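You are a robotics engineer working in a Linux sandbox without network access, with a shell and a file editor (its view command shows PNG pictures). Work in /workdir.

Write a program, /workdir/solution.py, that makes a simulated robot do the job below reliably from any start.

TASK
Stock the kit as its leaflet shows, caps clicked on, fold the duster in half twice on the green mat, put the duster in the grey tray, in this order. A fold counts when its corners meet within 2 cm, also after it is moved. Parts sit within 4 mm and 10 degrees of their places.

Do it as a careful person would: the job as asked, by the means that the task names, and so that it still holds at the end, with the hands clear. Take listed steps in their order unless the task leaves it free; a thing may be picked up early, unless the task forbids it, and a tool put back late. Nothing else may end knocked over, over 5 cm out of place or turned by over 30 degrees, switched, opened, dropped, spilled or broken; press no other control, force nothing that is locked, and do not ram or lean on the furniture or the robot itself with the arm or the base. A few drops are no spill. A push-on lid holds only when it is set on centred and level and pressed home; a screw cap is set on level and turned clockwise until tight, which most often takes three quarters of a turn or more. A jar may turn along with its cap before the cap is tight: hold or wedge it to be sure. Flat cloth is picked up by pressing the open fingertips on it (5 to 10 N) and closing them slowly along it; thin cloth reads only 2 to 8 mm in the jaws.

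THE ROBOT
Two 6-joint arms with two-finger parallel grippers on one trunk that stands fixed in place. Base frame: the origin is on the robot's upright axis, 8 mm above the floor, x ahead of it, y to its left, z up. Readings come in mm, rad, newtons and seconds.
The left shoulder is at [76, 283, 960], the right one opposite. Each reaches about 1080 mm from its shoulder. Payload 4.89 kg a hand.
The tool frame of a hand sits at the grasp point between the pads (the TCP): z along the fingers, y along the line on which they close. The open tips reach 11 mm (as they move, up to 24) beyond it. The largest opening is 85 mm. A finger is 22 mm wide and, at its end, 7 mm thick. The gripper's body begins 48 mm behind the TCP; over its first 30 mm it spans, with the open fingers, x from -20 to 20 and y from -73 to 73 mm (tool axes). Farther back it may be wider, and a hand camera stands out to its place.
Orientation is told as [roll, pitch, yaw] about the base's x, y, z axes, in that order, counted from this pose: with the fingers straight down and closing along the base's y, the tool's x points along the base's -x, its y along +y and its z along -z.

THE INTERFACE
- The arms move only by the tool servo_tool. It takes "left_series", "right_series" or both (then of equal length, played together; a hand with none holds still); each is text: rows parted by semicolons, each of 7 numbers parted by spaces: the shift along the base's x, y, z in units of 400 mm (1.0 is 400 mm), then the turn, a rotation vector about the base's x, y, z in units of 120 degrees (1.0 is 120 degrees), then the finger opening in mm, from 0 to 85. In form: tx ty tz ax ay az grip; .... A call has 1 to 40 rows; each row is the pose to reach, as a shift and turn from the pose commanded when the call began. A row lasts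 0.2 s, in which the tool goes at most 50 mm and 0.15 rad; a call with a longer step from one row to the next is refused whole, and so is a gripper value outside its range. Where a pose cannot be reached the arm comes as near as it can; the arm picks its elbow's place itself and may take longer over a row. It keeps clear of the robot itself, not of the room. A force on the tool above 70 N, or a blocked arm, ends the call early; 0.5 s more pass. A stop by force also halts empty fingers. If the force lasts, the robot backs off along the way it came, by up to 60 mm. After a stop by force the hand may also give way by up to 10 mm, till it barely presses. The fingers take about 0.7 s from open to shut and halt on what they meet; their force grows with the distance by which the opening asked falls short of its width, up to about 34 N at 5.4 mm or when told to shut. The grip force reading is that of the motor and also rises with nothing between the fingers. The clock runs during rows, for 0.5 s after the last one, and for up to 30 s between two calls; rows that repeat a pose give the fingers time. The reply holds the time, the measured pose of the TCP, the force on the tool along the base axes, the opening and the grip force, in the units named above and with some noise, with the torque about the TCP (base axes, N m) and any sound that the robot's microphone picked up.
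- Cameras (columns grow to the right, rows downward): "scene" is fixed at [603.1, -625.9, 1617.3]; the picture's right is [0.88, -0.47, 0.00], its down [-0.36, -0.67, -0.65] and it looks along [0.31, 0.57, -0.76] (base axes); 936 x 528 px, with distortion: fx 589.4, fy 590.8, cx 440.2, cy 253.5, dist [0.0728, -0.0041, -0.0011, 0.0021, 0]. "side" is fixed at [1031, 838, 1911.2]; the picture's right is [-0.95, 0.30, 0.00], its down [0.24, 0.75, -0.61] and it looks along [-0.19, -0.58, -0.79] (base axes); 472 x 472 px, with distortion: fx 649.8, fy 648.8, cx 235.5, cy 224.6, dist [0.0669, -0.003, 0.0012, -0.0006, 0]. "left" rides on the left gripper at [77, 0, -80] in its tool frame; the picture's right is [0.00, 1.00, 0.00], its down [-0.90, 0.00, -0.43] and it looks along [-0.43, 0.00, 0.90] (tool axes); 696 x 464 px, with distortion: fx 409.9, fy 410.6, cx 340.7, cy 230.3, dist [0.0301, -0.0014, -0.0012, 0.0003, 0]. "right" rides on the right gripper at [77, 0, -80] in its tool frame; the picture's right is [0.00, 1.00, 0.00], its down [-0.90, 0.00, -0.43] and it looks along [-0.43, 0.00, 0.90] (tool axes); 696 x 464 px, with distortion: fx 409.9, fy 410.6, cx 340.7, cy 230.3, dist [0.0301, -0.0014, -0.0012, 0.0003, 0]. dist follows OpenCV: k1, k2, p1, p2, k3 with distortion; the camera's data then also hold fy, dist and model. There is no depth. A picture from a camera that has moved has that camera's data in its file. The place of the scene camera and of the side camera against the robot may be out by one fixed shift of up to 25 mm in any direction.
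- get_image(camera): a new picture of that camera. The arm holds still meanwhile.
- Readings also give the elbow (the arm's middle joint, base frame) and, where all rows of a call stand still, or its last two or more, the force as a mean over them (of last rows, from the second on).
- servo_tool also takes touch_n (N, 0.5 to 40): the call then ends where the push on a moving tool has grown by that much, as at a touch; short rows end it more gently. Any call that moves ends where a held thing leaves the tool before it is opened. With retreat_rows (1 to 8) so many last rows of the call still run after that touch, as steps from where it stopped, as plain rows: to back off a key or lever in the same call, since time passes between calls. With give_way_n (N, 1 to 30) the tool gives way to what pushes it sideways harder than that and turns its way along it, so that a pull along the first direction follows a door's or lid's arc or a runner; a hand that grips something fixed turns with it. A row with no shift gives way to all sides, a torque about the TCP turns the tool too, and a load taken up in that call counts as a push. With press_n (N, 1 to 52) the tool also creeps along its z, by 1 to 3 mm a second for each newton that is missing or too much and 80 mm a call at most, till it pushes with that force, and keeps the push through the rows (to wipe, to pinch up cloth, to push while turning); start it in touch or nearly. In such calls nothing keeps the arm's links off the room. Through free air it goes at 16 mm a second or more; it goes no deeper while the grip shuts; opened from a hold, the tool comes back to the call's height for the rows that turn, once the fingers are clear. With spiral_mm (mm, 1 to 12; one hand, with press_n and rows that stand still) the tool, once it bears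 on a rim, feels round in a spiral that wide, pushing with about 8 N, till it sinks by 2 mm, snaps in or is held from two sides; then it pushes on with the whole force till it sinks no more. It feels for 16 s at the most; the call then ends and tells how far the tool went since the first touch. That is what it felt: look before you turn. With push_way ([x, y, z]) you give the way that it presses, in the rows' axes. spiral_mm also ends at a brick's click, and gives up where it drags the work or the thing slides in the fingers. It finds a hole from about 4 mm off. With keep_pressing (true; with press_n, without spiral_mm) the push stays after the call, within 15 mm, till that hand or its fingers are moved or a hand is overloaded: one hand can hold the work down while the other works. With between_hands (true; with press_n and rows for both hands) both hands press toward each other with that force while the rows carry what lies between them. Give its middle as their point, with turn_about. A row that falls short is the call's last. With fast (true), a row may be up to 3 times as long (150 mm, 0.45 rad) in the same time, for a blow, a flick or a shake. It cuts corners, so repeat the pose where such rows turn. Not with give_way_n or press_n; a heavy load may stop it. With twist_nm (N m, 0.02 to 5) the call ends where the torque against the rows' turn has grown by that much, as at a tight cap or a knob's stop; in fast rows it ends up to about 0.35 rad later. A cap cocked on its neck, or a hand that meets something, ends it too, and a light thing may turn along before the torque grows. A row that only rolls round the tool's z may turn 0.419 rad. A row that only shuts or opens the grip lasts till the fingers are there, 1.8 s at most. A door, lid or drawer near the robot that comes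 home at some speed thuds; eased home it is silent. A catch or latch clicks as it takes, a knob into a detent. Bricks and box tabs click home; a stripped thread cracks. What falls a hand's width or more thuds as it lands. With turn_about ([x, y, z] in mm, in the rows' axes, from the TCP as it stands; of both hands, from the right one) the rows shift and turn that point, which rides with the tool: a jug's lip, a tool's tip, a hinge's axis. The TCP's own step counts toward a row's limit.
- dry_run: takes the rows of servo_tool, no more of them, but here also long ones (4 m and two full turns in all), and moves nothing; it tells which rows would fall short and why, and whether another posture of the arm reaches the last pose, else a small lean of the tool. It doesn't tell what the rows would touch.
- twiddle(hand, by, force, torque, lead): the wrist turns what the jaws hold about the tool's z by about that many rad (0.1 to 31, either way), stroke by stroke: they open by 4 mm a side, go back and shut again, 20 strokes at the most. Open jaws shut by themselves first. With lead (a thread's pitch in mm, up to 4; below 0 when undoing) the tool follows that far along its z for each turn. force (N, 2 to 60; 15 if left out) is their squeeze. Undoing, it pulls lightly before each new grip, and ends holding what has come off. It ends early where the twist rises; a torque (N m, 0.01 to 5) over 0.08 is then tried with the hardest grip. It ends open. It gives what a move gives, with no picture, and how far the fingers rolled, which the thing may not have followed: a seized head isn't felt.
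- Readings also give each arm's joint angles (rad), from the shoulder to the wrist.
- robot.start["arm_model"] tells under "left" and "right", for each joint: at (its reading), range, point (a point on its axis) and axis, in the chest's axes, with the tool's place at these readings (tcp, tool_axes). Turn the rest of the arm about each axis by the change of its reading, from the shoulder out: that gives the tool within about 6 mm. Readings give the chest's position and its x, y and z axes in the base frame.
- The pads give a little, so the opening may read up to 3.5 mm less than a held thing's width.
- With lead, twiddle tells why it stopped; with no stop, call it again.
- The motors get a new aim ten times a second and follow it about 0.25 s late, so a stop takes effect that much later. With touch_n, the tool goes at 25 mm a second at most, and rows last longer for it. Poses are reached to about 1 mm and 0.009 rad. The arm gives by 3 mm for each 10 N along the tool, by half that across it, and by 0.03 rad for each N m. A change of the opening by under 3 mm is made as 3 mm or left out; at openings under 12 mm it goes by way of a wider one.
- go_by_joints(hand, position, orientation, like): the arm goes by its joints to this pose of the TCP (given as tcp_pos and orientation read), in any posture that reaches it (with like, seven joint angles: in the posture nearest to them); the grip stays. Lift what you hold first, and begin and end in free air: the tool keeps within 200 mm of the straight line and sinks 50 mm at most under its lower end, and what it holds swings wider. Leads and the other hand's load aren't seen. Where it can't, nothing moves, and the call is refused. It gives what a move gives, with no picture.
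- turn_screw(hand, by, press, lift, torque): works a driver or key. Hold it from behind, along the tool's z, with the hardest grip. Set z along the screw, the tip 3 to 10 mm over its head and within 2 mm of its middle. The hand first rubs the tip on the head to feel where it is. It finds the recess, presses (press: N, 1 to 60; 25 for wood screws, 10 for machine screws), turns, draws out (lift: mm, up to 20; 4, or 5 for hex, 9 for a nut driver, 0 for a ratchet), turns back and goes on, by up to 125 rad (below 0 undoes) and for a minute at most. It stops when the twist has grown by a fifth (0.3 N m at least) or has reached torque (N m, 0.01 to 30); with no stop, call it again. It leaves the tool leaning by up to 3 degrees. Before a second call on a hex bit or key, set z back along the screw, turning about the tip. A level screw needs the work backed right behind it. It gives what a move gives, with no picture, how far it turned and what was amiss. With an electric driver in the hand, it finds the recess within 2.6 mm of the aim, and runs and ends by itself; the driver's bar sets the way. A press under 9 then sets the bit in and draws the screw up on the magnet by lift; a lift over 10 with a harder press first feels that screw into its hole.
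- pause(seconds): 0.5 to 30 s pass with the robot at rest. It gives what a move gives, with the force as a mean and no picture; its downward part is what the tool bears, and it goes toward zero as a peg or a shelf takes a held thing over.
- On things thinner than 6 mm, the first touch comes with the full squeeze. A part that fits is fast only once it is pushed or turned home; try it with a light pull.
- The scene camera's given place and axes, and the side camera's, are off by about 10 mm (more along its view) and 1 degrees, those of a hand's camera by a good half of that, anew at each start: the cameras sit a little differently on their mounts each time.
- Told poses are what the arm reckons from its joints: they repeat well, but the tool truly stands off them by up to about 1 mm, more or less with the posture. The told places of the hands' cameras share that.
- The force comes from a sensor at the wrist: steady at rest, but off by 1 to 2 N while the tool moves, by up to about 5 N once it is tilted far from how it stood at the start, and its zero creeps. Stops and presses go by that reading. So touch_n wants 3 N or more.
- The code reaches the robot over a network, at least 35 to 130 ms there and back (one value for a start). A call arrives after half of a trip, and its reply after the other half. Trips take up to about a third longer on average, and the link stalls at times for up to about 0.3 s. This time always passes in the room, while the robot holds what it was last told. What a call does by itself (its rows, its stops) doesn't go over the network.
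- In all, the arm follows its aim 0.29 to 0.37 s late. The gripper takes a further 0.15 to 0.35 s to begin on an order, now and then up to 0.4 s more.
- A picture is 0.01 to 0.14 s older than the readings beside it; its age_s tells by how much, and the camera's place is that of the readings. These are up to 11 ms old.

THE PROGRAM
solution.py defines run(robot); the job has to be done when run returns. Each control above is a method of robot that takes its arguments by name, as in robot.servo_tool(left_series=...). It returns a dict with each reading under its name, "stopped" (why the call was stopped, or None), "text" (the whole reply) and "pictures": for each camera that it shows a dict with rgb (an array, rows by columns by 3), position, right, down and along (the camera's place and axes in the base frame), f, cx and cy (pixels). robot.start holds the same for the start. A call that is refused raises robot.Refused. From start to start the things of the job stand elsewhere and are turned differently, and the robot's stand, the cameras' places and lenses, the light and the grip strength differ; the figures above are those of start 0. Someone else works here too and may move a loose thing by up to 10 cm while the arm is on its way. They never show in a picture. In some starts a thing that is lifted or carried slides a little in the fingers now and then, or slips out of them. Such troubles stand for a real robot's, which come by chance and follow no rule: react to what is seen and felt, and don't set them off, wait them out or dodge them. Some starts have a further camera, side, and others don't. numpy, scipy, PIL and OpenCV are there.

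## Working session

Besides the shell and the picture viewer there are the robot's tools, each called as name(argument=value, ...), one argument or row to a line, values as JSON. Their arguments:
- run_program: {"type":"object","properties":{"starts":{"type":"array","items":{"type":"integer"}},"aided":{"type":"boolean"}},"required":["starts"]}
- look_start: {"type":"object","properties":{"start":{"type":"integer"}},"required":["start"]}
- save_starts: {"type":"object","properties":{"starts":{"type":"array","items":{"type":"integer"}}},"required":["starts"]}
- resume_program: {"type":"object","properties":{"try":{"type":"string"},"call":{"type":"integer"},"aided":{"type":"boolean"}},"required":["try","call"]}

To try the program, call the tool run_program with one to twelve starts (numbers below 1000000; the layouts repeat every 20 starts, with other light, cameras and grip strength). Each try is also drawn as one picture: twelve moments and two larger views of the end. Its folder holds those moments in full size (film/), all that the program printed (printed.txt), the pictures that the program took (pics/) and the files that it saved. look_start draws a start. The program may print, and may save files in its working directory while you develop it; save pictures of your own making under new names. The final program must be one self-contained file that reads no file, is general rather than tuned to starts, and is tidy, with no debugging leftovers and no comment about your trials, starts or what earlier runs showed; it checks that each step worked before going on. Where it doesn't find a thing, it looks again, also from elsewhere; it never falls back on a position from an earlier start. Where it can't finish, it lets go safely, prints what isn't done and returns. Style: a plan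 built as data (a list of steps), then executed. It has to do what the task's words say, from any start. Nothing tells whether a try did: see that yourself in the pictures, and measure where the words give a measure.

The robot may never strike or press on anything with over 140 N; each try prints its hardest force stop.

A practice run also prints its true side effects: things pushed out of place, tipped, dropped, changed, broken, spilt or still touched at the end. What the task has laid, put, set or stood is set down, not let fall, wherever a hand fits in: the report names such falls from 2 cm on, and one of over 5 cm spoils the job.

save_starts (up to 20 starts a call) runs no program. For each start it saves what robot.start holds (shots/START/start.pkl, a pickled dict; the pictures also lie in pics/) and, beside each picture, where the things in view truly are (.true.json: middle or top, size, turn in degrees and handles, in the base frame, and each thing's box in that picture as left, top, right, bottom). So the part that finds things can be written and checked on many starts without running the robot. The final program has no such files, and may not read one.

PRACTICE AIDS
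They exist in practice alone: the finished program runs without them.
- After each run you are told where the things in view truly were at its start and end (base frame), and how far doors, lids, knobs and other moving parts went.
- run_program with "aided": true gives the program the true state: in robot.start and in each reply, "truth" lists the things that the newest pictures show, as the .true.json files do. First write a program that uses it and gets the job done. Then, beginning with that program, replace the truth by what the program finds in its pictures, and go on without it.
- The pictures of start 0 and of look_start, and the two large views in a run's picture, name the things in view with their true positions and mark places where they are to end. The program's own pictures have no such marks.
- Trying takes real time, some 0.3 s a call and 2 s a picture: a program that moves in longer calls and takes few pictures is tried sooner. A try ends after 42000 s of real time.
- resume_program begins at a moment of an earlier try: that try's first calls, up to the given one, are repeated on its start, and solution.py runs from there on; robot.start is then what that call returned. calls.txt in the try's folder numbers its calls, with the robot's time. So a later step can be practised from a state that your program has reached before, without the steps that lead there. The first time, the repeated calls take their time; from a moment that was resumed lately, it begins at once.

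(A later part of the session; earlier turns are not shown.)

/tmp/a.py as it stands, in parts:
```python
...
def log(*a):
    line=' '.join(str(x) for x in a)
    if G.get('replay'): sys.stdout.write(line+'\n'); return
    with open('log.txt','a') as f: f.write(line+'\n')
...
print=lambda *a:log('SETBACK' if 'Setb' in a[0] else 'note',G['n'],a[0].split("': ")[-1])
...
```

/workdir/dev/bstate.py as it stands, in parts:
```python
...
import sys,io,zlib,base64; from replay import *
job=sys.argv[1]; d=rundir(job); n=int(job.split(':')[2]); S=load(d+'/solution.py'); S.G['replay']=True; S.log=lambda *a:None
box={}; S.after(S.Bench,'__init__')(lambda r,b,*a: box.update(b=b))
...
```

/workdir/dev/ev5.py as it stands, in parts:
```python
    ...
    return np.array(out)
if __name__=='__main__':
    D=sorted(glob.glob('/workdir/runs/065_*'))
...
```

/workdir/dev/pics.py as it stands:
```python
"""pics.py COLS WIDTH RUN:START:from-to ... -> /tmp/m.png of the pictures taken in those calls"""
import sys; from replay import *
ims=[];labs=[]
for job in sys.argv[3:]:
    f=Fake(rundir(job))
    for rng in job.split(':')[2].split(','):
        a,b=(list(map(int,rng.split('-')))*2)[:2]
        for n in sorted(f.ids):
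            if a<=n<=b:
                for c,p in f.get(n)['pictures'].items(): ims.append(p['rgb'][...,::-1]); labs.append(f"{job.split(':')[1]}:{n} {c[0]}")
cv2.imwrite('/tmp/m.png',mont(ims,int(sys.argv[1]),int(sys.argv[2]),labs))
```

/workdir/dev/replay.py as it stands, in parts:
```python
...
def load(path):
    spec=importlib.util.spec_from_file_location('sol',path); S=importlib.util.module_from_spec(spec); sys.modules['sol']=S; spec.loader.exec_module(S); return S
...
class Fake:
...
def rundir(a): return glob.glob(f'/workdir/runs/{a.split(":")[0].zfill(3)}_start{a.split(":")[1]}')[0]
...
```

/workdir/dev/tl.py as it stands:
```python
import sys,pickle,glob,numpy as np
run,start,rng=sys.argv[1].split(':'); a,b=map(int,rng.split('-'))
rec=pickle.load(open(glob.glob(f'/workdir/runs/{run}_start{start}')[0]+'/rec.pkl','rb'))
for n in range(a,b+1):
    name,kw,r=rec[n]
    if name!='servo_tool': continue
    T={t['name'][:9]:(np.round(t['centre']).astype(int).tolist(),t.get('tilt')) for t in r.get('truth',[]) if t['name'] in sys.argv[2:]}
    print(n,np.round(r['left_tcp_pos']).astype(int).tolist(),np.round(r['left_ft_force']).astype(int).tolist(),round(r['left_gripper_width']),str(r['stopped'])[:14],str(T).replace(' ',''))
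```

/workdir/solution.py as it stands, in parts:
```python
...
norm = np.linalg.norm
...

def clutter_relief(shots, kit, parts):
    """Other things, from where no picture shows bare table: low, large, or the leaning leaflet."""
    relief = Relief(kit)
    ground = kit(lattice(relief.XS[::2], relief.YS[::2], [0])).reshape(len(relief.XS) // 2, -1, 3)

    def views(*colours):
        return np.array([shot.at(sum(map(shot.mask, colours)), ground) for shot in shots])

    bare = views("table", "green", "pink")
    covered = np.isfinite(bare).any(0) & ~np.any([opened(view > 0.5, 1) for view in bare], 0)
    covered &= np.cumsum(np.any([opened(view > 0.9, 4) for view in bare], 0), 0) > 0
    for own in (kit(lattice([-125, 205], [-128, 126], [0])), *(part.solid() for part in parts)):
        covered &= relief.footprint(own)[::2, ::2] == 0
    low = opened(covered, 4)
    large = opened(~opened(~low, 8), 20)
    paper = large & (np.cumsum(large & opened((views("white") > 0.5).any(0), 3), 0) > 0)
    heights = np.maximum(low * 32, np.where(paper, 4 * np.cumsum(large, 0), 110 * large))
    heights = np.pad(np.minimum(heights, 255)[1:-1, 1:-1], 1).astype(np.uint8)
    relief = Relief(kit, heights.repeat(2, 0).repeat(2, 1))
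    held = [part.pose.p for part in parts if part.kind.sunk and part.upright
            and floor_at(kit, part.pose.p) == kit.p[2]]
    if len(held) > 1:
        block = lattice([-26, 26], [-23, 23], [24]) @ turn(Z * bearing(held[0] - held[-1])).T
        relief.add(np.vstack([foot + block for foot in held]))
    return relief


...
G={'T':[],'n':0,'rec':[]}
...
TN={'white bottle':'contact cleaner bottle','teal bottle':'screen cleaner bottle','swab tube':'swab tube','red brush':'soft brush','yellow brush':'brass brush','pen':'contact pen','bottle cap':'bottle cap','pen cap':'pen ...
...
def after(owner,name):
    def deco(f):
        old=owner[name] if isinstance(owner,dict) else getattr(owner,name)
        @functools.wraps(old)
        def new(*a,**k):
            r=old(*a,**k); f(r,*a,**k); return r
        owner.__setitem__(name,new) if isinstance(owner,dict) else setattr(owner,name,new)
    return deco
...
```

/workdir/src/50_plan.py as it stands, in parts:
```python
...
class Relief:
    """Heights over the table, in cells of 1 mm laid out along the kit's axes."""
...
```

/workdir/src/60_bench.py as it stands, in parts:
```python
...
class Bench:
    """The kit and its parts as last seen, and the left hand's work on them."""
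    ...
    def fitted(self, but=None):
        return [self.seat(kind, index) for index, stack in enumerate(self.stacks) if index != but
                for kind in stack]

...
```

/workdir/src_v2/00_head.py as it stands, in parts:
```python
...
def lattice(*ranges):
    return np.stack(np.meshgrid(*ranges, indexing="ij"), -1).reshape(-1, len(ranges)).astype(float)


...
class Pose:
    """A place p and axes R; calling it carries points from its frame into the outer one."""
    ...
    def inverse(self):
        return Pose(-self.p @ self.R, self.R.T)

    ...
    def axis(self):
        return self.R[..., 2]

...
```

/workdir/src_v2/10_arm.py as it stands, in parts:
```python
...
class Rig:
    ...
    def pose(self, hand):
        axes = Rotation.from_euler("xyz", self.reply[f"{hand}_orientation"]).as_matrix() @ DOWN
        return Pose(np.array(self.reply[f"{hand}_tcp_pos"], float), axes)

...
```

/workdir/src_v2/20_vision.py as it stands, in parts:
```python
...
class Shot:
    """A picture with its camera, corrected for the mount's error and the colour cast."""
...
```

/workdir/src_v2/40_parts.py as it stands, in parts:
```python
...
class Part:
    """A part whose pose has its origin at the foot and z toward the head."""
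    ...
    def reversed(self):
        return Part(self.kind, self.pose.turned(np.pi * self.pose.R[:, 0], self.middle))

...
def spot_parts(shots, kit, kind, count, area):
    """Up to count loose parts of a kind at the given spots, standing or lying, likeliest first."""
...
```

run_program(
  starts=[2000,2001,2002,2003,2005,2008,2010,2012],
  aided=true,
)

```text
start 2000: the program ran to its end; ended at 631 s after 399 calls; force stops 0; side effects: none; picture: runs/093_start2000/film.png
truly, at the start (base frame, mm): contact cleaner bottle middle [766.0, 436.0, 783.0], turned -110.0 degrees; screen cleaner bottle middle [599.0, 446.0, 783.0], turned 166.0 degrees; swab tube middle [533.0, 359.0, 783.0], turned -170.0 degrees; soft brush middle [786.0, 356.0, 801.0], turned -92.0 degrees; brass brush middle [846.0, 354.0, 801.0], turned -92.0 degrees; contact pen middle [906.0, 352.0, 798.0], turned -92.0 degrees; bottle cap middle [528.0, 241.0, 752.0], turned 13.0 degrees; bottle cap middle [571.0, 516.0, 752.0], turned 161.0 degrees; bottle cap middle [637.0, 372.0, 752.0], turned 155.0 degrees; pen cap middle [583.0, 360.0, 752.0], turned -120.0 degrees; duster middle [753.0, -199.0, 745.0], its own corners [[556.0, -75.0, 745.0], [620.0, -396.0, 744.0], [946.0, -318.0, 744.0], [885.0, -23.0, 744.0]], 97% lying open; green mat top [753.0, -199.0, 743.0], turned -89.0 degrees; grey tray top [680.0, 159.0, 747.0], turned -89.0 degrees; small microphone middle [582.0, 572.0, 758.0], turned -92.0 degrees; small microphone middle [693.0, 575.0, 758.0], turned -87.0 degrees; spare battery pack middle [564.0, 692.0, 786.0], turned -89.0 degrees
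truly, at the end (base frame, mm): contact cleaner bottle middle [829.0, 257.0, 791.0], turned 154.0 degrees; screen cleaner bottle middle [830.0, 210.0, 791.0], turned 75.0 degrees; swab tube middle [830.0, 168.0, 791.0], turned 100.0 degrees; soft brush middle [831.0, 134.0, 803.0], turned -170.0 degrees; brass brush middle [831.0, 103.0, 803.0], turned -162.0 degrees; contact pen middle [832.0, 66.0, 800.0], turned -178.0 degrees; bottle cap middle [829.0, 257.0, 828.0], turned -30.0 degrees; bottle cap middle [830.0, 210.0, 828.0], turned 59.0 degrees; bottle cap middle [830.0, 168.0, 828.0], turned 38.0 degrees; pen cap middle [832.0, 66.0, 842.0], turned -101.0 degrees; duster middle [753.0, -199.0, 745.0], its own corners [[556.0, -75.0, 745.0], [620.0, -396.0, 744.0], [946.0, -318.0, 744.0], [885.0, -23.0, 744.0]], 97% lying open; green mat top [753.0, -199.0, 743.0], turned -89.0 degrees; grey tray top [681.0, 160.0, 747.0], turned -89.0 degrees; spare battery pack middle [564.0, 692.0, 786.0], turned -89.0 degrees; small microphone middle [582.0, 572.0, 758.0], turned -92.0 degrees; spare battery pack middle [616.0, 693.0, 786.0], turned -89.0 degrees

start 2001: the program ran to its end; ended at 823 s after 531 calls; force stops 0; side effects: none; picture: runs/093_start2001/film.png
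truly, at the start (base frame, mm): contact cleaner bottle middle [448.0, 364.0, 769.0], turned 19.0 degrees; screen cleaner bottle middle [389.0, 259.0, 769.0], turned 105.0 degrees; swab tube middle [682.0, 330.0, 769.0], turned 166.0 degrees; soft brush middle [621.0, 233.0, 787.0], turned -74.0 degrees; brass brush middle [678.0, 249.0, 787.0], turned -74.0 degrees; contact pen middle [736.0, 266.0, 784.0], turned -74.0 degrees; bottle cap middle [721.0, 375.0, 738.0], turned -77.0 degrees; bottle cap middle [626.0, 342.0, 738.0], turned 92.0 degrees; bottle cap middle [441.0, 214.0, 738.0], turned 87.0 degrees; pen cap middle [544.0, 301.0, 738.0], turned 158.0 degrees; duster middle [708.0, -267.0, 731.0], its own corners [[499.0, -164.0, 731.0], [596.0, -477.0, 730.0], [913.0, -365.0, 730.0], [821.0, -78.0, 730.0]], 96% lying open; green mat top [695.0, -284.0, 729.0], turned -83.0 degrees; grey tray top [584.0, 64.0, 733.0], turned -83.0 degrees; brush holder middle [678.0, 249.0, 743.0], turned -74.0 degrees; small microphone middle [664.0, 493.0, 744.0], turned -79.0 degrees; small microphone middle [553.0, 479.0, 744.0], turned -81.0 degrees
truly, at the end (base frame, mm): contact cleaner bottle middle [722.0, 177.0, 777.0], turned -7.0 degrees; screen cleaner bottle middle [726.0, 131.0, 777.0], turned 44.0 degrees; swab tube middle [732.0, 90.0, 777.0], turned 90.0 degrees; soft brush middle [736.0, 56.0, 789.0], turned -134.0 degrees; brass brush middle [740.0, 24.0, 789.0], turned -122.0 degrees; contact pen middle [483.0, 73.0, 742.0], turned 3.0 degrees; bottle cap middle [722.0, 177.0, 814.0], turned -117.0 degrees; bottle cap middle [740.0, 221.0, 739.0], turned 178.0 degrees; bottle cap middle [726.0, 131.0, 814.0], turned 52.0 degrees; pen cap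 middle [544.0, 301.0, 738.0], turned 158.0 degrees; duster middle [708.0, -267.0, 731.0], its own corners [[499.0, -164.0, 731.0], [596.0, -477.0, 730.0], [913.0, -365.0, 730.0], [821.0, -78.0, 730.0]], 96% lying open; green mat top [695.0, -284.0, 729.0], turned -83.0 degrees; grey tray top [584.0, 65.0, 733.0], turned -83.0 degrees; spare battery pack middle [463.0, 588.0, 772.0], turned -83.0 degrees; tall battery pack middle [566.0, 602.0, 791.0], turned -83.0 degrees; spare battery pack middle [411.0, 582.0, 772.0], turned -83.0 degrees

start 2002: the program ran to its end; ended at 714 s after 482 calls; force stops 0; side effects: none; picture: runs/093_start2002/film.png
truly, at the start (base frame, mm): contact cleaner bottle middle [813.0, 485.0, 782.0], turned -166.0 degrees; screen cleaner bottle middle [927.0, 416.0, 782.0], turned 39.0 degrees; swab tube middle [887.0, 474.0, 782.0], turned 114.0 degrees; soft brush middle [786.0, 331.0, 800.0], turned -92.0 degrees; brass brush middle [846.0, 329.0, 800.0], turned -92.0 degrees; contact pen middle [906.0, 327.0, 797.0], turned -92.0 degrees; bottle cap middle [672.0, 409.0, 751.0], turned -81.0 degrees; bottle cap middle [752.0, 422.0, 751.0], turned -167.0 degrees; bottle cap middle [617.0, 511.0, 751.0], turned 50.0 degrees; pen cap middle [598.0, 316.0, 751.0], turned -172.0 degrees; duster middle [728.0, -177.0, 744.0], its own corners [[548.0, -30.0, 744.0], [573.0, -356.0, 743.0], [906.0, -318.0, 743.0], [881.0, -18.0, 743.0]], 96% lying open; green mat top [728.0, -202.0, 742.0], turned -94.0 degrees; grey tray top [687.0, 162.0, 746.0], turned -94.0 degrees; small microphone middle [624.0, 582.0, 757.0], turned -97.0 degrees; small microphone middle [736.0, 574.0, 757.0], turned -92.0 degrees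; brush holder middle [846.0, 329.0, 756.0], turned -92.0 degrees
truly, at the end (base frame, mm): contact cleaner bottle middle [842.0, 245.0, 790.0], turned 159.0 degrees; screen cleaner bottle middle [839.0, 200.0, 790.0], turned -39.0 degrees; swab tube middle [836.0, 157.0, 790.0], turned -43.0 degrees; soft brush middle [578.0, 107.0, 753.0], turned 178.0 degrees; brass brush middle [846.0, 328.0, 800.0], turned -92.0 degrees; contact pen middle [906.0, 326.0, 797.0], turned -92.0 degrees; bottle cap middle [842.0, 245.0, 827.0], turned -145.0 degrees; bottle cap middle [781.0, 185.0, 757.0], turned 51.0 degrees; bottle cap middle [839.0, 200.0, 827.0], turned 35.0 degrees; pen cap middle [598.0, 316.0, 751.0], turned -172.0 degrees; duster middle [728.0, -177.0, 744.0], its own corners [[548.0, -30.0, 744.0], [573.0, -356.0, 743.0], [906.0, -318.0, 743.0], [881.0, -18.0, 743.0]], 96% lying open; green mat top [728.0, -202.0, 742.0], turned -94.0 degrees; grey tray top [687.0, 162.0, 746.0], turned -94.0 degrees; small microphone middle [624.0, 582.0, 757.0], turned -97.0 degrees; spare battery pack middle [616.0, 702.0, 785.0], turned -94.0 degrees; spare battery pack middle [668.0, 699.0, 785.0], turned -94.0 degrees

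start 2003: the program ran to its end; ended at 670 s after 411 calls; force stops 0; side effects: none; picture: runs/093_start2003/film.png
truly, at the start (base frame, mm): contact cleaner bottle middle [672.0, 282.0, 777.0], turned -55.0 degrees; screen cleaner bottle middle [850.0, 323.0, 777.0], turned 22.0 degrees; swab tube middle [835.0, 204.0, 777.0], turned -166.0 degrees; soft brush middle [767.0, 159.0, 795.0], turned -101.0 degrees; brass brush middle [826.0, 148.0, 795.0], turned -101.0 degrees; contact pen middle [885.0, 136.0, 792.0], turned -101.0 degrees; bottle cap middle [530.0, 245.0, 746.0], turned -75.0 degrees; bottle cap middle [705.0, 203.0, 746.0], turned -37.0 degrees; bottle cap middle [719.0, 327.0, 746.0], turned 9.0 degrees; pen cap middle [578.0, 196.0, 746.0], turned 5.0 degrees; duster middle [636.0, -323.0, 740.0], its own corners [[477.0, -153.0, 739.0], [457.0, -480.0, 739.0], [793.0, -487.0, 739.0], [808.0, -186.0, 739.0]], 96% lying open; green mat top [628.0, -344.0, 738.0], turned -102.0 degrees; grey tray top [636.0, 22.0, 741.0], turned -102.0 degrees; small microphone middle [741.0, 424.0, 752.0], turned -100.0 degrees; small microphone middle [632.0, 447.0, 752.0], turned -105.0 degrees; brush holder middle [826.0, 148.0, 751.0], turned -101.0 degrees
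truly, at the end (base frame, mm): contact cleaner bottle middle [833.0, -39.0, 753.0], turned 157.0 degrees; screen cleaner bottle middle [793.0, 39.0, 785.0], turned 4.0 degrees; swab tube middle [785.0, -2.0, 785.0], turned 117.0 degrees; soft brush middle [778.0, -36.0, 797.0], turned -173.0 degrees; brass brush middle [764.0, 5.0, 830.0], turned -152.0 degrees; contact pen middle [885.0, 136.0, 792.0], turned -101.0 degrees; bottle cap middle [530.0, 245.0, 746.0], turned -75.0 degrees; bottle cap middle [785.0, -2.0, 823.0], turned -109.0 degrees; bottle cap middle [793.0, 39.0, 823.0], turned -47.0 degrees; pen cap middle [578.0, 196.0, 746.0], turned 5.0 degrees; duster middle [636.0, -323.0, 740.0], its own corners [[477.0, -153.0, 739.0], [457.0, -480.0, 739.0], [793.0, -487.0, 739.0], [808.0, -186.0, 739.0]], 96% lying open; green mat top [628.0, -344.0, 738.0], turned -102.0 degrees; grey tray top [636.0, 22.0, 741.0], turned -102.0 degrees; spare battery pack middle [641.0, 567.0, 780.0], turned -102.0 degrees; spare battery pack middle [692.0, 557.0, 780.0], turned -102.0 degrees; small microphone middle [632.0, 447.0, 752.0], turned -105.0 degrees

start 2005: the program ran to its end; ended at 741 s after 482 calls; force stops 0; side effects: none; picture: runs/093_start2005/film.png
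truly, at the start (base frame, mm): contact cleaner bottle middle [393.0, 719.0, 784.0], turned 56.0 degrees; screen cleaner bottle middle [656.0, 662.0, 784.0], turned -172.0 degrees; swab tube middle [569.0, 651.0, 784.0], turned 145.0 degrees; soft brush middle [552.0, 573.0, 802.0], turned -75.0 degrees; brass brush middle [610.0, 588.0, 802.0], turned -75.0 degrees; contact pen middle [668.0, 604.0, 799.0], turned -75.0 degrees; bottle cap middle [373.0, 446.0, 753.0], turned 172.0 degrees; bottle cap middle [611.0, 733.0, 753.0], turned 28.0 degrees; bottle cap middle [478.0, 615.0, 753.0], turned -98.0 degrees; pen cap middle [445.0, 561.0, 753.0], turned 56.0 degrees; duster middle [699.0, 55.0, 746.0], its own corners [[478.0, 130.0, 746.0], [616.0, -167.0, 745.0], [915.0, -14.0, 745.0], [786.0, 258.0, 745.0]], 97% lying open; green mat top [690.0, 63.0, 744.0], turned -76.0 degrees; grey tray top [542.0, 397.0, 748.0], turned -76.0 degrees; brush holder middle [610.0, 588.0, 758.0], turned -75.0 degrees; small microphone middle [357.0, 779.0, 758.0], turned -79.0 degrees; small microphone middle [466.0, 806.0, 758.0], turned -74.0 degrees
truly, at the end (base frame, mm): contact cleaner bottle middle [666.0, 523.0, 792.0], turned -4.0 degrees; screen cleaner bottle middle [677.0, 479.0, 792.0], turned -142.0 degrees; swab tube middle [687.0, 438.0, 792.0], turned 7.0 degrees; soft brush middle [459.0, 389.0, 754.0], turned -137.0 degrees; brass brush middle [702.0, 374.0, 804.0], turned 50.0 degrees; contact pen middle [760.0, 476.0, 753.0], turned -175.0 degrees; bottle cap middle [677.0, 479.0, 829.0], turned -140.0 degrees; bottle cap middle [687.0, 438.0, 829.0], turned 140.0 degrees; bottle cap middle [666.0, 523.0, 829.0], turned -61.0 degrees; pen cap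 middle [445.0, 561.0, 753.0], turned 56.0 degrees; duster middle [699.0, 55.0, 746.0], its own corners [[478.0, 130.0, 746.0], [616.0, -167.0, 745.0], [915.0, -14.0, 745.0], [786.0, 258.0, 745.0]], 97% lying open; green mat top [690.0, 63.0, 744.0], turned -76.0 degrees; grey tray top [542.0, 397.0, 748.0], turned -76.0 degrees; brush holder middle [610.0, 589.0, 758.0], turned -75.0 degrees; cleaning kit middle [574.0, 405.0, 764.0], turned -76.0 degrees; small microphone middle [357.0, 779.0, 758.0], turned -79.0 degrees

start 2008: the program ran to its end; ended at 850 s after 593 calls; force stops 0; side effects: none; picture: runs/093_start2008/film.png
truly, at the start (base frame, mm): contact cleaner bottle middle [588.0, 429.0, 779.0], turned 37.0 degrees; screen cleaner bottle middle [489.0, 293.0, 779.0], turned -172.0 degrees; swab tube middle [487.0, 402.0, 779.0], turned -144.0 degrees; soft brush middle [670.0, 255.0, 797.0], turned -74.0 degrees; brass brush middle [727.0, 272.0, 797.0], turned -74.0 degrees; contact pen middle [785.0, 289.0, 794.0], turned -74.0 degrees; bottle cap middle [782.0, 366.0, 748.0], turned -128.0 degrees; bottle cap middle [608.0, 345.0, 748.0], turned 3.0 degrees; bottle cap middle [609.0, 251.0, 748.0], turned -161.0 degrees; pen cap middle [553.0, 362.0, 748.0], turned 36.0 degrees; duster middle [641.0, -256.0, 741.0], its own corners [[444.0, -130.0, 741.0], [507.0, -452.0, 740.0], [833.0, -375.0, 740.0], [774.0, -80.0, 740.0]], 97% lying open; green mat top [641.0, -282.0, 739.0], turned -89.0 degrees; grey tray top [568.0, 77.0, 743.0], turned -89.0 degrees; small microphone middle [581.0, 493.0, 754.0], turned -87.0 degrees; small microphone middle [469.0, 490.0, 754.0], turned -92.0 degrees; tall battery pack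 middle [607.0, 613.0, 801.0], turned -89.0 degrees
truly, at the end (base frame, mm): contact cleaner bottle middle [715.0, 173.0, 787.0], turned 12.0 degrees; screen cleaner bottle middle [716.0, 128.0, 787.0], turned 83.0 degrees; swab tube middle [715.0, 86.0, 787.0], turned -137.0 degrees; soft brush middle [717.0, 51.0, 799.0], turned -140.0 degrees; brass brush middle [716.0, 19.0, 799.0], turned -133.0 degrees; contact pen middle [661.0, -141.0, 749.0], turned 154.0 degrees; bottle cap middle [716.0, 128.0, 824.0], turned -158.0 degrees; bottle cap middle [715.0, 173.0, 824.0], turned -52.0 degrees; bottle cap middle [669.0, 60.0, 753.0], turned 93.0 degrees; pen cap middle [553.0, 362.0, 748.0], turned 36.0 degrees; duster middle [641.0, -256.0, 741.0], its own corners [[444.0, -130.0, 741.0], [507.0, -452.0, 740.0], [833.0, -375.0, 740.0], [774.0, -80.0, 740.0]], 97% lying open; green mat top [641.0, -282.0, 739.0], turned -89.0 degrees; grey tray top [566.0, 78.0, 743.0], turned -89.0 degrees; spare battery pack middle [451.0, 609.0, 782.0], turned -89.0 degrees; spare battery pack middle [503.0, 611.0, 782.0], turned -89.0 degrees; spare battery pack middle [555.0, 612.0, 782.0], turned -89.0 degrees

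start 2010: the program ran to its end; ended at 764 s after 480 calls; force stops 0; side effects: none; picture: runs/093_start2010/film.png
truly, at the start (base frame, mm): contact cleaner bottle middle [713.0, 219.0, 784.0], turned 66.0 degrees; screen cleaner bottle middle [917.0, 216.0, 784.0], turned -80.0 degrees; swab tube middle [872.0, 150.0, 784.0], turned -129.0 degrees; soft brush middle [765.0, 110.0, 802.0], turned -106.0 degrees; brass brush middle [823.0, 93.0, 802.0], turned -106.0 degrees; contact pen middle [880.0, 76.0, 799.0], turned -106.0 degrees; bottle cap middle [650.0, 214.0, 753.0], turned 172.0 degrees; bottle cap middle [638.0, 115.0, 753.0], turned -44.0 degrees; bottle cap middle [586.0, 118.0, 753.0], turned -67.0 degrees; pen cap middle [565.0, -3.0, 753.0], turned 73.0 degrees; duster middle [700.0, -451.0, 747.0], its own corners [[545.0, -277.0, 746.0], [518.0, -603.0, 746.0], [853.0, -617.0, 746.0], [876.0, -316.0, 746.0]], 96% lying open; green mat top [695.0, -442.0, 745.0], turned -102.0 degrees; grey tray top [708.0, -77.0, 748.0], turned -102.0 degrees; spare battery pack middle [718.0, 468.0, 787.0], turned -102.0 degrees; spare battery pack middle [769.0, 457.0, 787.0], turned -102.0 degrees; small microphone middle [708.0, 348.0, 759.0], turned -105.0 degrees
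truly, at the end (base frame, mm): contact cleaner bottle middle [874.0, -17.0, 792.0], turned 49.0 degrees; screen cleaner bottle middle [803.0, 59.0, 760.0], turned -108.0 degrees; swab tube middle [855.0, -103.0, 792.0], turned -87.0 degrees; soft brush middle [786.0, 54.0, 781.0], turned -170.0 degrees; brass brush middle [824.0, 93.0, 802.0], turned -106.0 degrees; contact pen middle [881.0, 77.0, 799.0], turned -106.0 degrees; bottle cap middle [874.0, -17.0, 829.0], turned 87.0 degrees; bottle cap middle [855.0, -103.0, 829.0], turned 37.0 degrees; bottle cap middle [743.0, 56.0, 755.0], turned -17.0 degrees; pen cap middle [565.0, -3.0, 753.0], turned 73.0 degrees; duster middle [700.0, -451.0, 747.0], its own corners [[545.0, -277.0, 746.0], [518.0, -603.0, 746.0], [853.0, -617.0, 746.0], [876.0, -316.0, 746.0]], 96% lying open; green mat top [695.0, -442.0, 745.0], turned -102.0 degrees; grey tray top [708.0, -77.0, 748.0], turned -102.0 degrees; spare battery pack middle [718.0, 468.0, 787.0], turned -102.0 degrees; spare battery pack middle [769.0, 457.0, 787.0], turned -102.0 degrees; small microphone middle [708.0, 348.0, 759.0], turned -105.0 degrees

start 2012: the program ran to its end; ended at 828 s after 502 calls; force stops 0; side effects: none; picture: runs/093_start2012/film.png
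truly, at the start (base frame, mm): contact cleaner bottle middle [540.0, 505.0, 776.0], turned -143.0 degrees; screen cleaner bottle middle [668.0, 554.0, 776.0], turned 175.0 degrees; swab tube middle [608.0, 555.0, 776.0], turned 59.0 degrees; soft brush middle [689.0, 410.0, 794.0], turned -78.0 degrees; brass brush middle [748.0, 422.0, 794.0], turned -78.0 degrees; contact pen middle [806.0, 434.0, 791.0], turned -78.0 degrees; bottle cap middle [484.0, 244.0, 745.0], turned -153.0 degrees; bottle cap middle [577.0, 452.0, 745.0], turned 100.0 degrees; bottle cap middle [524.0, 413.0, 745.0], turned 31.0 degrees; pen cap middle [629.0, 452.0, 745.0], turned -89.0 degrees; duster middle [776.0, -107.0, 738.0], its own corners [[565.0, -7.0, 738.0], [668.0, -318.0, 737.0], [982.0, -201.0, 737.0], [886.0, 85.0, 737.0]], 97% lying open; green mat top [779.0, -134.0, 736.0], turned -80.0 degrees; grey tray top [652.0, 209.0, 740.0], turned -80.0 degrees; brush holder middle [748.0, 422.0, 750.0], turned -78.0 degrees; small microphone middle [601.0, 622.0, 751.0], turned -78.0 degrees; small microphone middle [491.0, 602.0, 751.0], turned -83.0 degrees
truly, at the end (base frame, mm): contact cleaner bottle middle [655.0, 467.0, 752.0], turned 111.0 degrees; screen cleaner bottle middle [790.0, 282.0, 784.0], turned 150.0 degrees; swab tube middle [798.0, 241.0, 784.0], turned -127.0 degrees; soft brush middle [804.0, 207.0, 796.0], turned -157.0 degrees; brass brush middle [810.0, 176.0, 796.0], turned -145.0 degrees; contact pen middle [817.0, 140.0, 793.0], turned -163.0 degrees; bottle cap middle [798.0, 241.0, 821.0], turned 160.0 degrees; bottle cap middle [790.0, 282.0, 821.0], turned 39.0 degrees; bottle cap middle [655.0, 426.0, 745.0], turned -68.0 degrees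; pen cap middle [723.0, 84.0, 745.0], turned 154.0 degrees; duster middle [776.0, -107.0, 738.0], its own corners [[565.0, -7.0, 738.0], [668.0, -318.0, 737.0], [982.0, -201.0, 737.0], [886.0, 85.0, 737.0]], 97% lying open; green mat top [779.0, -134.0, 736.0], turned -80.0 degrees; grey tray top [652.0, 209.0, 740.0], turned -80.0 degrees; small microphone middle [491.0, 602.0, 751.0], turned -83.0 degrees; spare battery pack middle [455.0, 718.0, 779.0], turned -80.0 degrees; spare battery pack middle [506.0, 727.0, 779.0], turned -80.0 degrees
```

```bash
cd /workdir/runs; cat > ../dev/drs.sh <<'EOF'
#!/bin/bash
for d in /workdir/runs/$1_*; do echo "== ${d##*/}"; awk '/^ take/{k=$3" "$4} /DROP/{printf "%s %s %s ",$2,k,$5; p=1; next} /^note at/{if(p){gsub(/ /,""); print substr($0,7)}; p=0; next} /^SETBACK|^FAIL/{print "    " substr($0,1,80)}' $d/log.txt; done
EOF
chmod +x ../dev/drs.sh; ../dev/drs.sh 093
```

```text
== 093_start2000
52 white bottle 2/9 [([57,307,16],90)]
158 bottle cap 10/11 [([-151,84,9],0),([-103,358,9],0),([20,91,13],180)]
== 093_start2001
96 swab tube 1/12 [([195,248,13],90)]
161 bottle cap 6/10 [([176,290,10],0),([175,135,11],90),([-122,167,10],0)]
    SETBACK 255 the bottle cap is not where it was
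    SETBACK 289 the bottle cap is not where it was
    SETBACK 323 the bottle cap is not where it was
    SETBACK 357 the bottle cap is not where it was
    FAILED 358 fit the bottle cap at socket 3
411 pen price 7/16 [([-99,19,14],90)]
    SETBACK 464 no pen is to be seen
    SETBACK 495 there is no way to grasp the pen
    SETBACK 526 there is no way to grasp the pen
    FAILED 527 fit the pen at socket 6
== 093_start2002
92 swab tube 5/19 [([225,259,12],90)]
174 bottle cap 1/12 [([-27,246,9],0),([50,264,9],0),([-91,345,9],0)]
    SETBACK 236 the left hand was held up: stopped in row 9 (left hand): the held th
304 bottle cap 14/16 [([150,93,85],0),([93,29,15],90),([150,48,85],0)]
    SETBACK 338 the bottle cap is not in the jaws
    SETBACK 364 there is no way to grasp the bottle cap
    SETBACK 389 there is no way to grasp the bottle cap
    FAILED 390 fit the bottle cap at socket 3
401 red brush 9/13 [([-104,-62,11],90)]
    SETBACK 427 there is no way to grasp the red brush
    SETBACK 452 there is no way to grasp the red brush
    SETBACK 477 there is no way to grasp the red brush
    FAILED 478 fit the red brush at socket 4
== 093_start2003
54 white bottle 12/13 [([205,-20,16],90)]
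    SETBACK 80 the white bottle is not where it was
    SETBACK 105 the white bottle is not where it was
    SETBACK 130 there is no way to grasp the white bottle
    FAILED 131 fit the white bottle at socket 1
160 swab tube 5/28 [([152,224,13],90)]
    SETBACK 195 the left hand was held up: stopped in row 3 (left hand): the held th
330 yellow brush 10/17 [([128,9,93],0)]
    SETBACK 356 the yellow brush is not where it was
    SETBACK 381 the yellow brush is not where it was
    SETBACK 406 the yellow brush is not where it was
    FAILED 407 fit the yellow brush at socket 5
== 093_start2005
109 bottle cap 3/9 [([-153,88,10],0),([135,295,11],90),([-10,227,10],0)]
233 red brush 2/15 [([68,94,26],108)]
    SETBACK 259 there is no way to grasp the red brush
    SETBACK 284 there is no way to grasp the red brush
    SETBACK 309 the red brush is not where it was
    FAILED 310 fit the red brush at socket 4
319 yellow brush 4/10 [([9,14,12],90)]
377 pen price 7/20 [([230,26,10],90)]
    SETBACK 407 the hand met something on its way to the pen
    SETBACK 442 the hand met something on its way to the pen
    SETBACK 477 the hand met something on its way to the pen
    FAILED 478 fit the pen at socket 6
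== 093_start2008
71 teal bottle 7/12 [([57,86,44],0)]
126 swab tube 8/15 [([-57,-62,16],90)]
215 bottle cap 9/11 [([222,284,9],0),([151,93,85],0),([46,-11,13],180)]
302 bottle cap 15/16 [([150,48,85],0),([150,93,85],0),([103,-18,14],90)]
    SETBACK 328 there is no way to grasp the bottle cap
    SETBACK 353 there is no way to grasp the bottle cap
    SETBACK 378 there is no way to grasp the bottle cap
    FAILED 379 fit the bottle cap at socket 3
431 pen price 12/17 [([92,-220,10],90)]
    SETBACK 484 no pen is to be seen
    SETBACK 536 no pen is to be seen
    SETBACK 588 no pen is to be seen
    FAILED 589 fit the pen at socket 6
== 093_start2010
75 teal bottle 11/17 [([65,153,16],90)]
    SETBACK 101 there is no way to grasp the teal bottle
    SETBACK 126 there is no way to grasp the teal bottle
    SETBACK 151 there is no way to grasp the teal bottle
    FAILED 152 fit the teal bottle at socket 2
182 bottle cap 6/12 [([-117,272,9],0),([-108,173,9],0),([31,161,33],88)]
    SETBACK 216 the bottle cap is not in the jaws
284 bottle cap 5/12 [([150,93,85],0),([-33,135,9],0),([31,161,33],88)]
348 red brush 1/12 [([49,144,37],101)]
    SETBACK 398 the red brush is not where it was
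    SETBACK 423 the red brush is not where it was
    SETBACK 475 no red brush is to be seen
    FAILED 476 fit the red brush at socket 4
== 093_start2012
51 white bottle 5/13 [([51,244,16],90)]
    SETBACK 81 the hand met something on its way to the white bottle
    SETBACK 110 the hand met something on its way to the white bottle
    SETBACK 139 the hand met something on its way to the white bottle
    FAILED 140 fit the white bottle at socket 1
169 swab tube 18/19 [([58,-7,16],90)]
258 bottle cap 5/14 [([-159,64,9],0),([149,48,85],0),([42,213,9],180)]
412 pen cap 14/15 [([48,-136,9],90)]
    SETBACK 441 there is no way to grasp the pen cap
    SETBACK 469 there is no way to grasp the pen cap
    SETBACK 497 there is no way to grasp the pen cap
    FAILED 498 fit the pen cap at socket 6
```

```bash
cd /workdir/dev; rm -f /tmp/m.png; python3 pics.py 4 440 093:2001:254-255,452-453 093:2003:79-80 093:2005:403-406,308-309 093:2008:480-481 093:2012:77-80 093:2002:332-334; cat ../src/30_kit.py | head -16; for s in 2003:80 2005:407 2012:81 2002:338; do grep -B3 "SETBACK ${s#*:}" ../runs/093_start${s%:*}/log.txt | cut -c1-200; done
```

```text
# ----------------------------------------------------------------------------------- the kit

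SOCKET_Y = np.array([94.0, 48, 6, -28, -60, -96])
SOCKET_RADIUS = np.array([17.0, 17, 13, 8, 8, 10])
ROW = np.array([150.0, 0, 39.5])
SOCKET_FLOOR, TRAY_FLOOR, TRAY_SIZE = 8, 4, 224
RIMS = np.array([ROW + Y * y + lathe([(0, r)], 64) for y, r in zip(SOCKET_Y, SOCKET_RADIUS)])
PADS = np.array([[[6.5, y, 10.3], [-6.5, y, 10.3], [-9.7, y, 9], [-11, y, 5.8], [-11, y, -10],
                  [4, y, -10]] for y in (-42.6, 42.6)])
SEARCH_HEIGHT = 770
CALIBRATION_VIEWS = {"left": [(330, 0.3, 0, 1.2), (330, 0.3, 0, -1.2), (230, 0.5, 0, 0)],
                     "right": [(400, 0.7, 0, 0.8), (400, 0.7, 0, -0.8), (300, 0.7, 0, 0)]}


def spot_kit(shot):
    """The kit's rough frame, from its row of six dark holes, or None."""
  track 59 None [1.   1.   1.   0.97 0.93 0.82] [-0.11 -0.03 -0.23] 0.5  
survey 77 10 white bottle [165.1 238.   23.8] tilt 90/0 yaw 157.0/-89
note at [([205, -20, 16], 90)]
SETBACK 80 the white bottle is not where it was
  track 382 None [0.99 1.   0.78 1.   0.75 1.  ] [ 0.4   0.31 -0.68] -0.5  
survey 400 3 red brush [-17.5  18.6   0.2] tilt 90/90 yaw -137.0/133
note at [([230, 26, 10], 90)]
SETBACK 407 the hand met something on its way to the pen
  track 56 None [1.   0.99 1.   1.   1.   1.  ] [-0.58  0.32  0.28] 0.1  
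survey 74 10 
note at [([51, 244, 16], 90)]
SETBACK 81 the hand met something on its way to the white bottle
survey 327 5 
note at [([150, 93, 85], 0), ([93, 29, 15], 90), ([150, 48, 85], 0)]
  bore 330 1.22 [-1.1  0.9 -1.6] tilt 90/180 yaw 52.0/4
SETBACK 338 the bottle cap is not in the jaws
```

View /tmp/m.png

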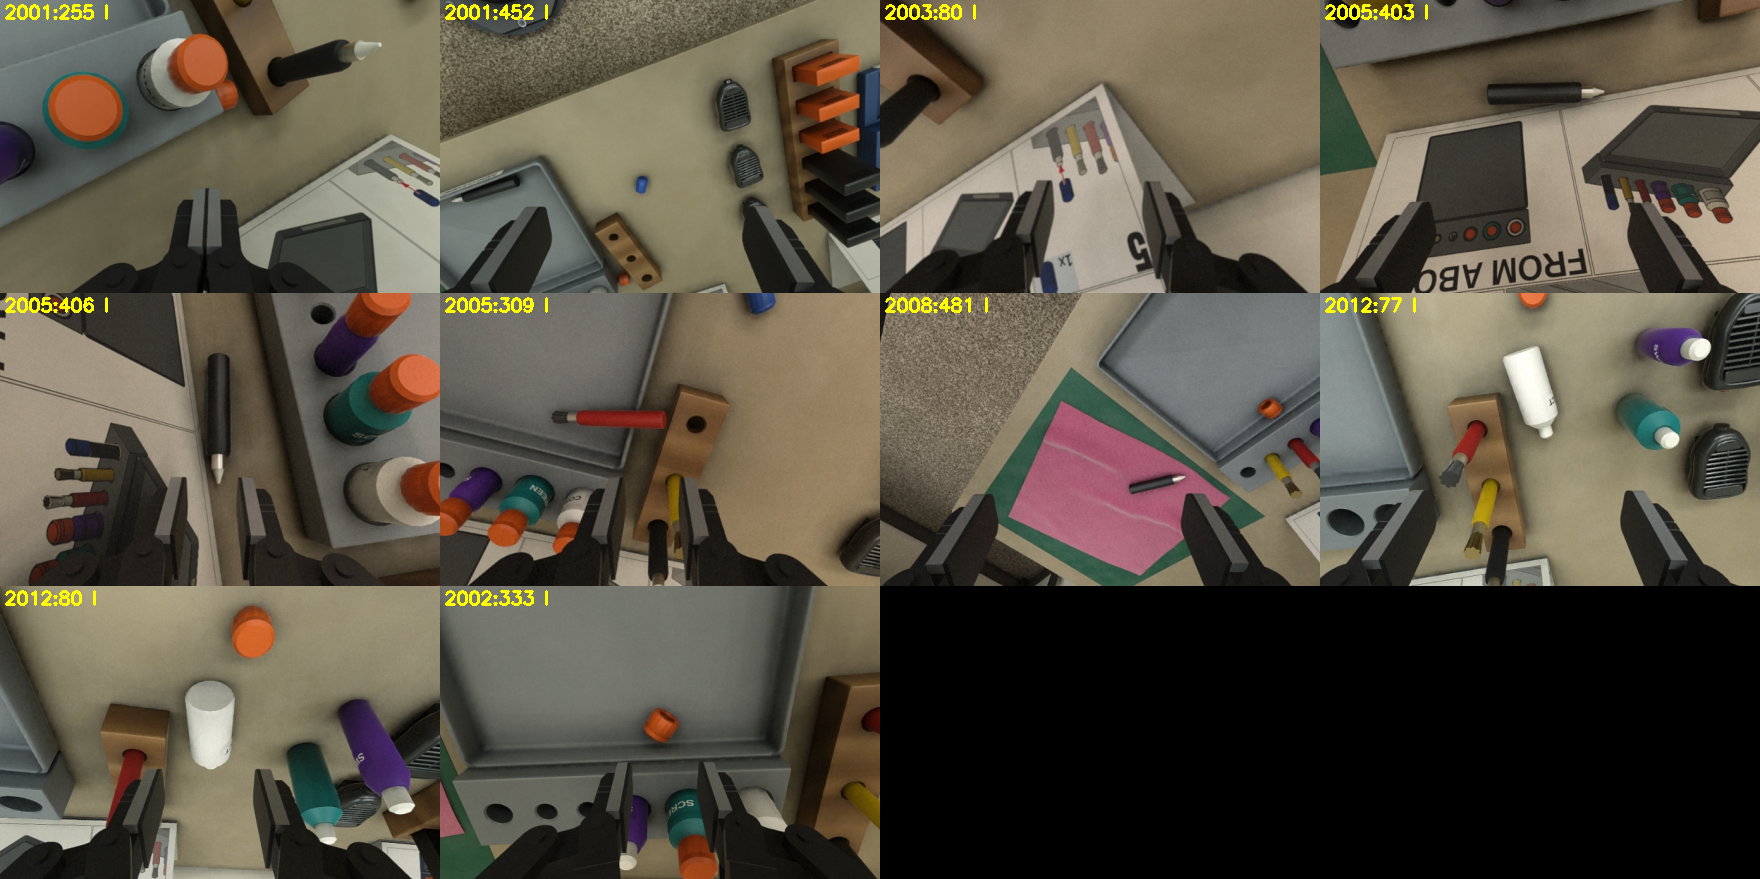

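```bash
cd /workdir/dev; export OMP_NUM_THREADS=1; python3 tl.py 093:2012:78-84 "contact cleaner bottle" "soft brush"; python3 tl.py 093:2005:404-409 "contact pen"; cat > sv.py <<'EOF'
"""sv.py RUN:START ...: pickles every survey's (shots, kit, stacks, truth) of a logged run into /tmp/sv"""
import sys,io; from replay import *
os.makedirs('/tmp/sv',exist_ok=True)
for job in sys.argv[1:]:
    d=rundir(job); S=load(d+'/solution.py'); S.G['replay']=True; S.log=lambda *a:None; box={}
    S.after(vars(S),'clutter_relief')(lambda r,shots,*a: box.update(shots=shots))
    def done(r,b):
        P=lambda p:(p.p,p.R); T=[]
        for rec in S.G['rec'][-26:]:
            for t in rec[2].get('truth',[]) if rec[2]['pictures'] else []:
                if t['name'] in S.TN.values() and not any(u['name']==t['name'] and S.norm(np.subtract(u['centre'],t['centre']))<5 for u in T): T.append(t)
        pickle.dump(dict(shots=[{**{k:v for k,v in vars(s).items() if k!='masks'},'pose':P(s.pose),'rgb':s.rgb.astype(np.float16)} for s in box['shots']],kit=P(b.kit),stacks=[[k.name for k in s] for s in b.stacks],loose=[(p.kind.name,P(p.pose)) for p in b.loose],clutter=b.clutter.heights,T=T),open(f'/tmp/sv/{job.replace(":","_")}_{S.G["n"]}.pkl','wb'))
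    S.after(S.Bench,'survey')(done)
    try: S.run(Fake(d))
    except End: pass
EOF
time (ls ../runs | grep -E "^093" | sed 's/_start/:/' | xargs -P2 -n1 python3 sv.py 2>&1 | grep -v Warn); ls /tmp/sv | tr '\n' ' ' | sed 's/093_//g; s/.pkl//g'; df -h /tmp | tail -1
```

```text
78 [616, 442, 834] [0, 0, 0] 44 None {'contactc':([659,459,752],90),'softbrus':([689,410,794],0)}
81 [641, 452, 776] [-1, 0, -1] 44 stopped in row {'contactc':([659,459,752],90),'softbrus':([692,410,794],0)}
82 [624, 446, 813] [0, 0, -1] 44 None {'contactc':([659,459,752],90),'softbrus':([692,410,794],0)}
83 [766, 244, 954] [-1, 1, 0] 44 None {'contactc':([659,459,752],90),'softbrus':([692,410,794],0)}
404 [757, 549, 829] [2, 2, 0] 24 None {'contactp':([760,476,753],90)}
407 [758, 537, 816] [1, 1, -1] 24 stopped in row {'contactp':([760,476,753],90)}
408 [756, 562, 848] [0, 1, 0] 24 None {'contactp':([760,476,753],90)}
409 [654, 432, 962] [0, 0, 0] 24 None {'contactp':([760,476,753],90)}
044:102 044:107 044:113 044:119 059:115 059:15 059:200 059:201 059:202 059:203 064:1008 064:1011 064:1016 064:1018 2000_181 2000_42 2000_75 2001_119 2001_184 2001_277 2001_311 2001_345 2001_42 2001_440 2001_464 2001_492 2001_523 2002_115 2002_197 2002_259 2002_327 2002_361 2002_386 2002_42 2002_424 2002_449 2002_474 2003_102 2003_127 2003_183 2003_218 2003_353 2003_378 2003_403 2003_42 2003_77 2005_132 2005_256 2005_281 2005_306 2005_342 2005_400 2005_42 2005_435 2005_470 2008_149 2008_238 2008_325 2008_350 2008_375 2008_42 2008_460 2008_484 2008_512 2008_536 2008_564 2008_588 2008_94 2010_123 2010_148 2010_205 2010_239 2010_307 2010_377 2010_395 2010_42 2010_420 2010_451 2010_475 2010_98 2012_103 2012_132 2012_192 2012_281 2012_42 2012_435 2012_463 2012_491 2012_74 /dev/vda        252G   14G   69G  17% /
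real	8m49.962s
user	16m47.694s
sys	0m4.254s
```

```bash
cd /workdir/dev; python3 - <<'EOF'
import pickle
for d,ns in (('093_start2012',(77,78,80,81,110,139)),('093_start2005',(404,407,442,477))):
    rec=pickle.load(open(f'/workdir/runs/{d}/rec.pkl','rb'))
    for n in ns:
        r=rec[n][2]; print(n,r['stopped'],r['left_tcp_pos'],r['left_orientation'],r['left_ft_force'],r['left_torque'],[(t['name'][:5],t['centre'],t['tilt']) for t in r['truth'] if t['name'] in('soft brush','brush holder')])
EOF
cat > se.py <<'EOF'
"""se.py [names]: redo the saved surveys' detection with the current source; print mismatches"""
import sys,time; from replay import *
os.system('cat /workdir/src/*.py > /tmp/cur_%d.py'%os.getpid()); S=load('/tmp/cur_%d.py'%os.getpid())
TN={'white bottle':'contact cleaner bottle','teal bottle':'screen cleaner bottle','swab tube':'swab tube','red brush':'soft brush','yellow brush':'brass brush','pen':'contact pen','bottle cap':'bottle cap','pen cap':'pen cap'}
K={k.name:k for k in S.STOCK}
def get(name):
    D=pickle.load(open(f'/tmp/sv/{name}.pkl','rb')); shots=[]
    for v in D['shots']:
        s=S.Shot.__new__(S.Shot); vars(s).update(v); s.pose=S.Pose(*v['pose']); s.rgb=s.rgb.astype(np.float32); s.masks={}; shots.append(s)
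    b=S.Bench(None); b.kit=S.Pose(*D['kit']); b.stacks=[[K[n] for n in s] for s in D['stacks']]; b.loose=[S.Part(K[n],S.Pose(*p)) for n,p in D['loose']]; b.clutter=S.Relief(b.kit,D['clutter'])
    return b,shots,D['T']
def report(b,loose,T):
    out=[]; used=[]
    for p in loose:
        c=p.pose(S.Z*p.kind.length/2); L=[t for t in T if t['name']==TN[p.kind.name]]
        t=min(L,key=lambda t:S.norm(t['centre']-c)) if L else None
        e=min(S.norm(t['centre']-q.pose(S.Z*p.kind.length/2)) for q in (p,p.reversed())) if t else 99
        tilt=np.degrees(np.arccos(abs(p.pose.axis[2]).clip(0,1)))
        if e<15: used.append(id(t))
        if e>3.5 or abs(tilt-(90-abs(90-t['tilt'])))>12: out.append(f"{p.kind.name}@{b.kit.inverse(c).round().astype(int).tolist()} e{e:.0f} t{tilt:.0f}/{t and t['tilt']}")
    for t in T:
        l=b.kit.inverse(t['centre'])
        if id(t) not in used and not (abs(l[0]-150)<3 and abs(l[1])<100): out.append(f"MISS {t['name']}@{l.round().astype(int).tolist()}")
    return '; '.join(out).replace(', ',',')
if __name__=='__main__':
    for name in sys.argv[1:]:
        b,shots,T=get(name); loose=b.loose
        if not os.environ.get('OLD'):
            wanted=S.Counter(S.STOCK)-S.Counter(p.kind for p in b.fitted())
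            area=b.kit(S.lattice(np.arange(-220,400,2),np.arange(-150 if len(shots)<7 else -290,470,2),[0]))
            loose=[p for k,c in wanted.items() for p in S.spot_parts(shots,b.kit,k,c,area)]
        r=report(b,loose,T)
        if r: print(name[4:],r,flush=True)
EOF
OLD=1 python3 se.py $(ls /tmp/sv | grep 093 | sed 's/.pkl//')
```

```text
2001_440 MISS contact pen@[-99,19,14]
2001_464 MISS contact pen@[-99,19,14]
2002_115 swab tube@[220,271,11] e8 t89/90
2002_327 bottle cap@[93,29,13] e2 t0/90
2002_424 bottle cap@[93,28,13] e2 t0/90
2002_449 bottle cap@[93,28,13] e2 t0/90
2002_474 bottle cap@[93,28,13] e2 t0/90
2003_102 white bottle@[320,246,40] e290 t0/90; MISS contact cleaner bottle@[205,-20,16]
2003_353 yellow brush@[128,21,98] e13 t0/0
2003_378 yellow brush@[128,21,98] e13 t0/0
2003_403 yellow brush@[128,21,98] e13 t0/0
2003_77 white bottle@[320,246,40] e290 t0/90; MISS contact cleaner bottle@[205,-20,16]
2005_256 red brush@[74,120,11] e16 t87/108; MISS soft brush@[68,94,26]
2005_281 red brush@[74,120,11] e17 t88/108; MISS soft brush@[68,95,26]
2005_306 red brush@[53,132,58] e41 t0/108; MISS soft brush@[67,95,26]
2005_470 pen@[231,29,9] e4 t90/90
2008_460 MISS contact pen@[92,-220,10]
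2008_484 MISS contact pen@[92,-220,10]
2008_512 MISS contact pen@[92,-220,10]
2008_536 MISS contact pen@[92,-220,10]
2008_564 MISS contact pen@[92,-220,10]
2008_588 MISS contact pen@[92,-220,10]
2010_205 bottle cap@[37,156,9] e25 t0/88; MISS bottle cap@[31,161,33]
2010_239 bottle cap@[37,156,11] e23 t88/88; MISS bottle cap@[31,161,33]
2010_307 bottle cap@[37,157,12] e23 t87/88; MISS bottle cap@[31,161,33]
2010_377 MISS soft brush@[49,144,37]
2010_395 red brush@[43,186,58] e43 t0/101; MISS soft brush@[49,144,37]
2010_420 red brush@[43,186,58] e43 t0/101; MISS soft brush@[49,144,37]
2010_451 MISS soft brush@[49,144,37]
2010_475 MISS soft brush@[49,144,37]Traceback (most recent call last):
  File "<stdin>", line 5, in <module>
KeyError: 'left_tcp_pos'
```

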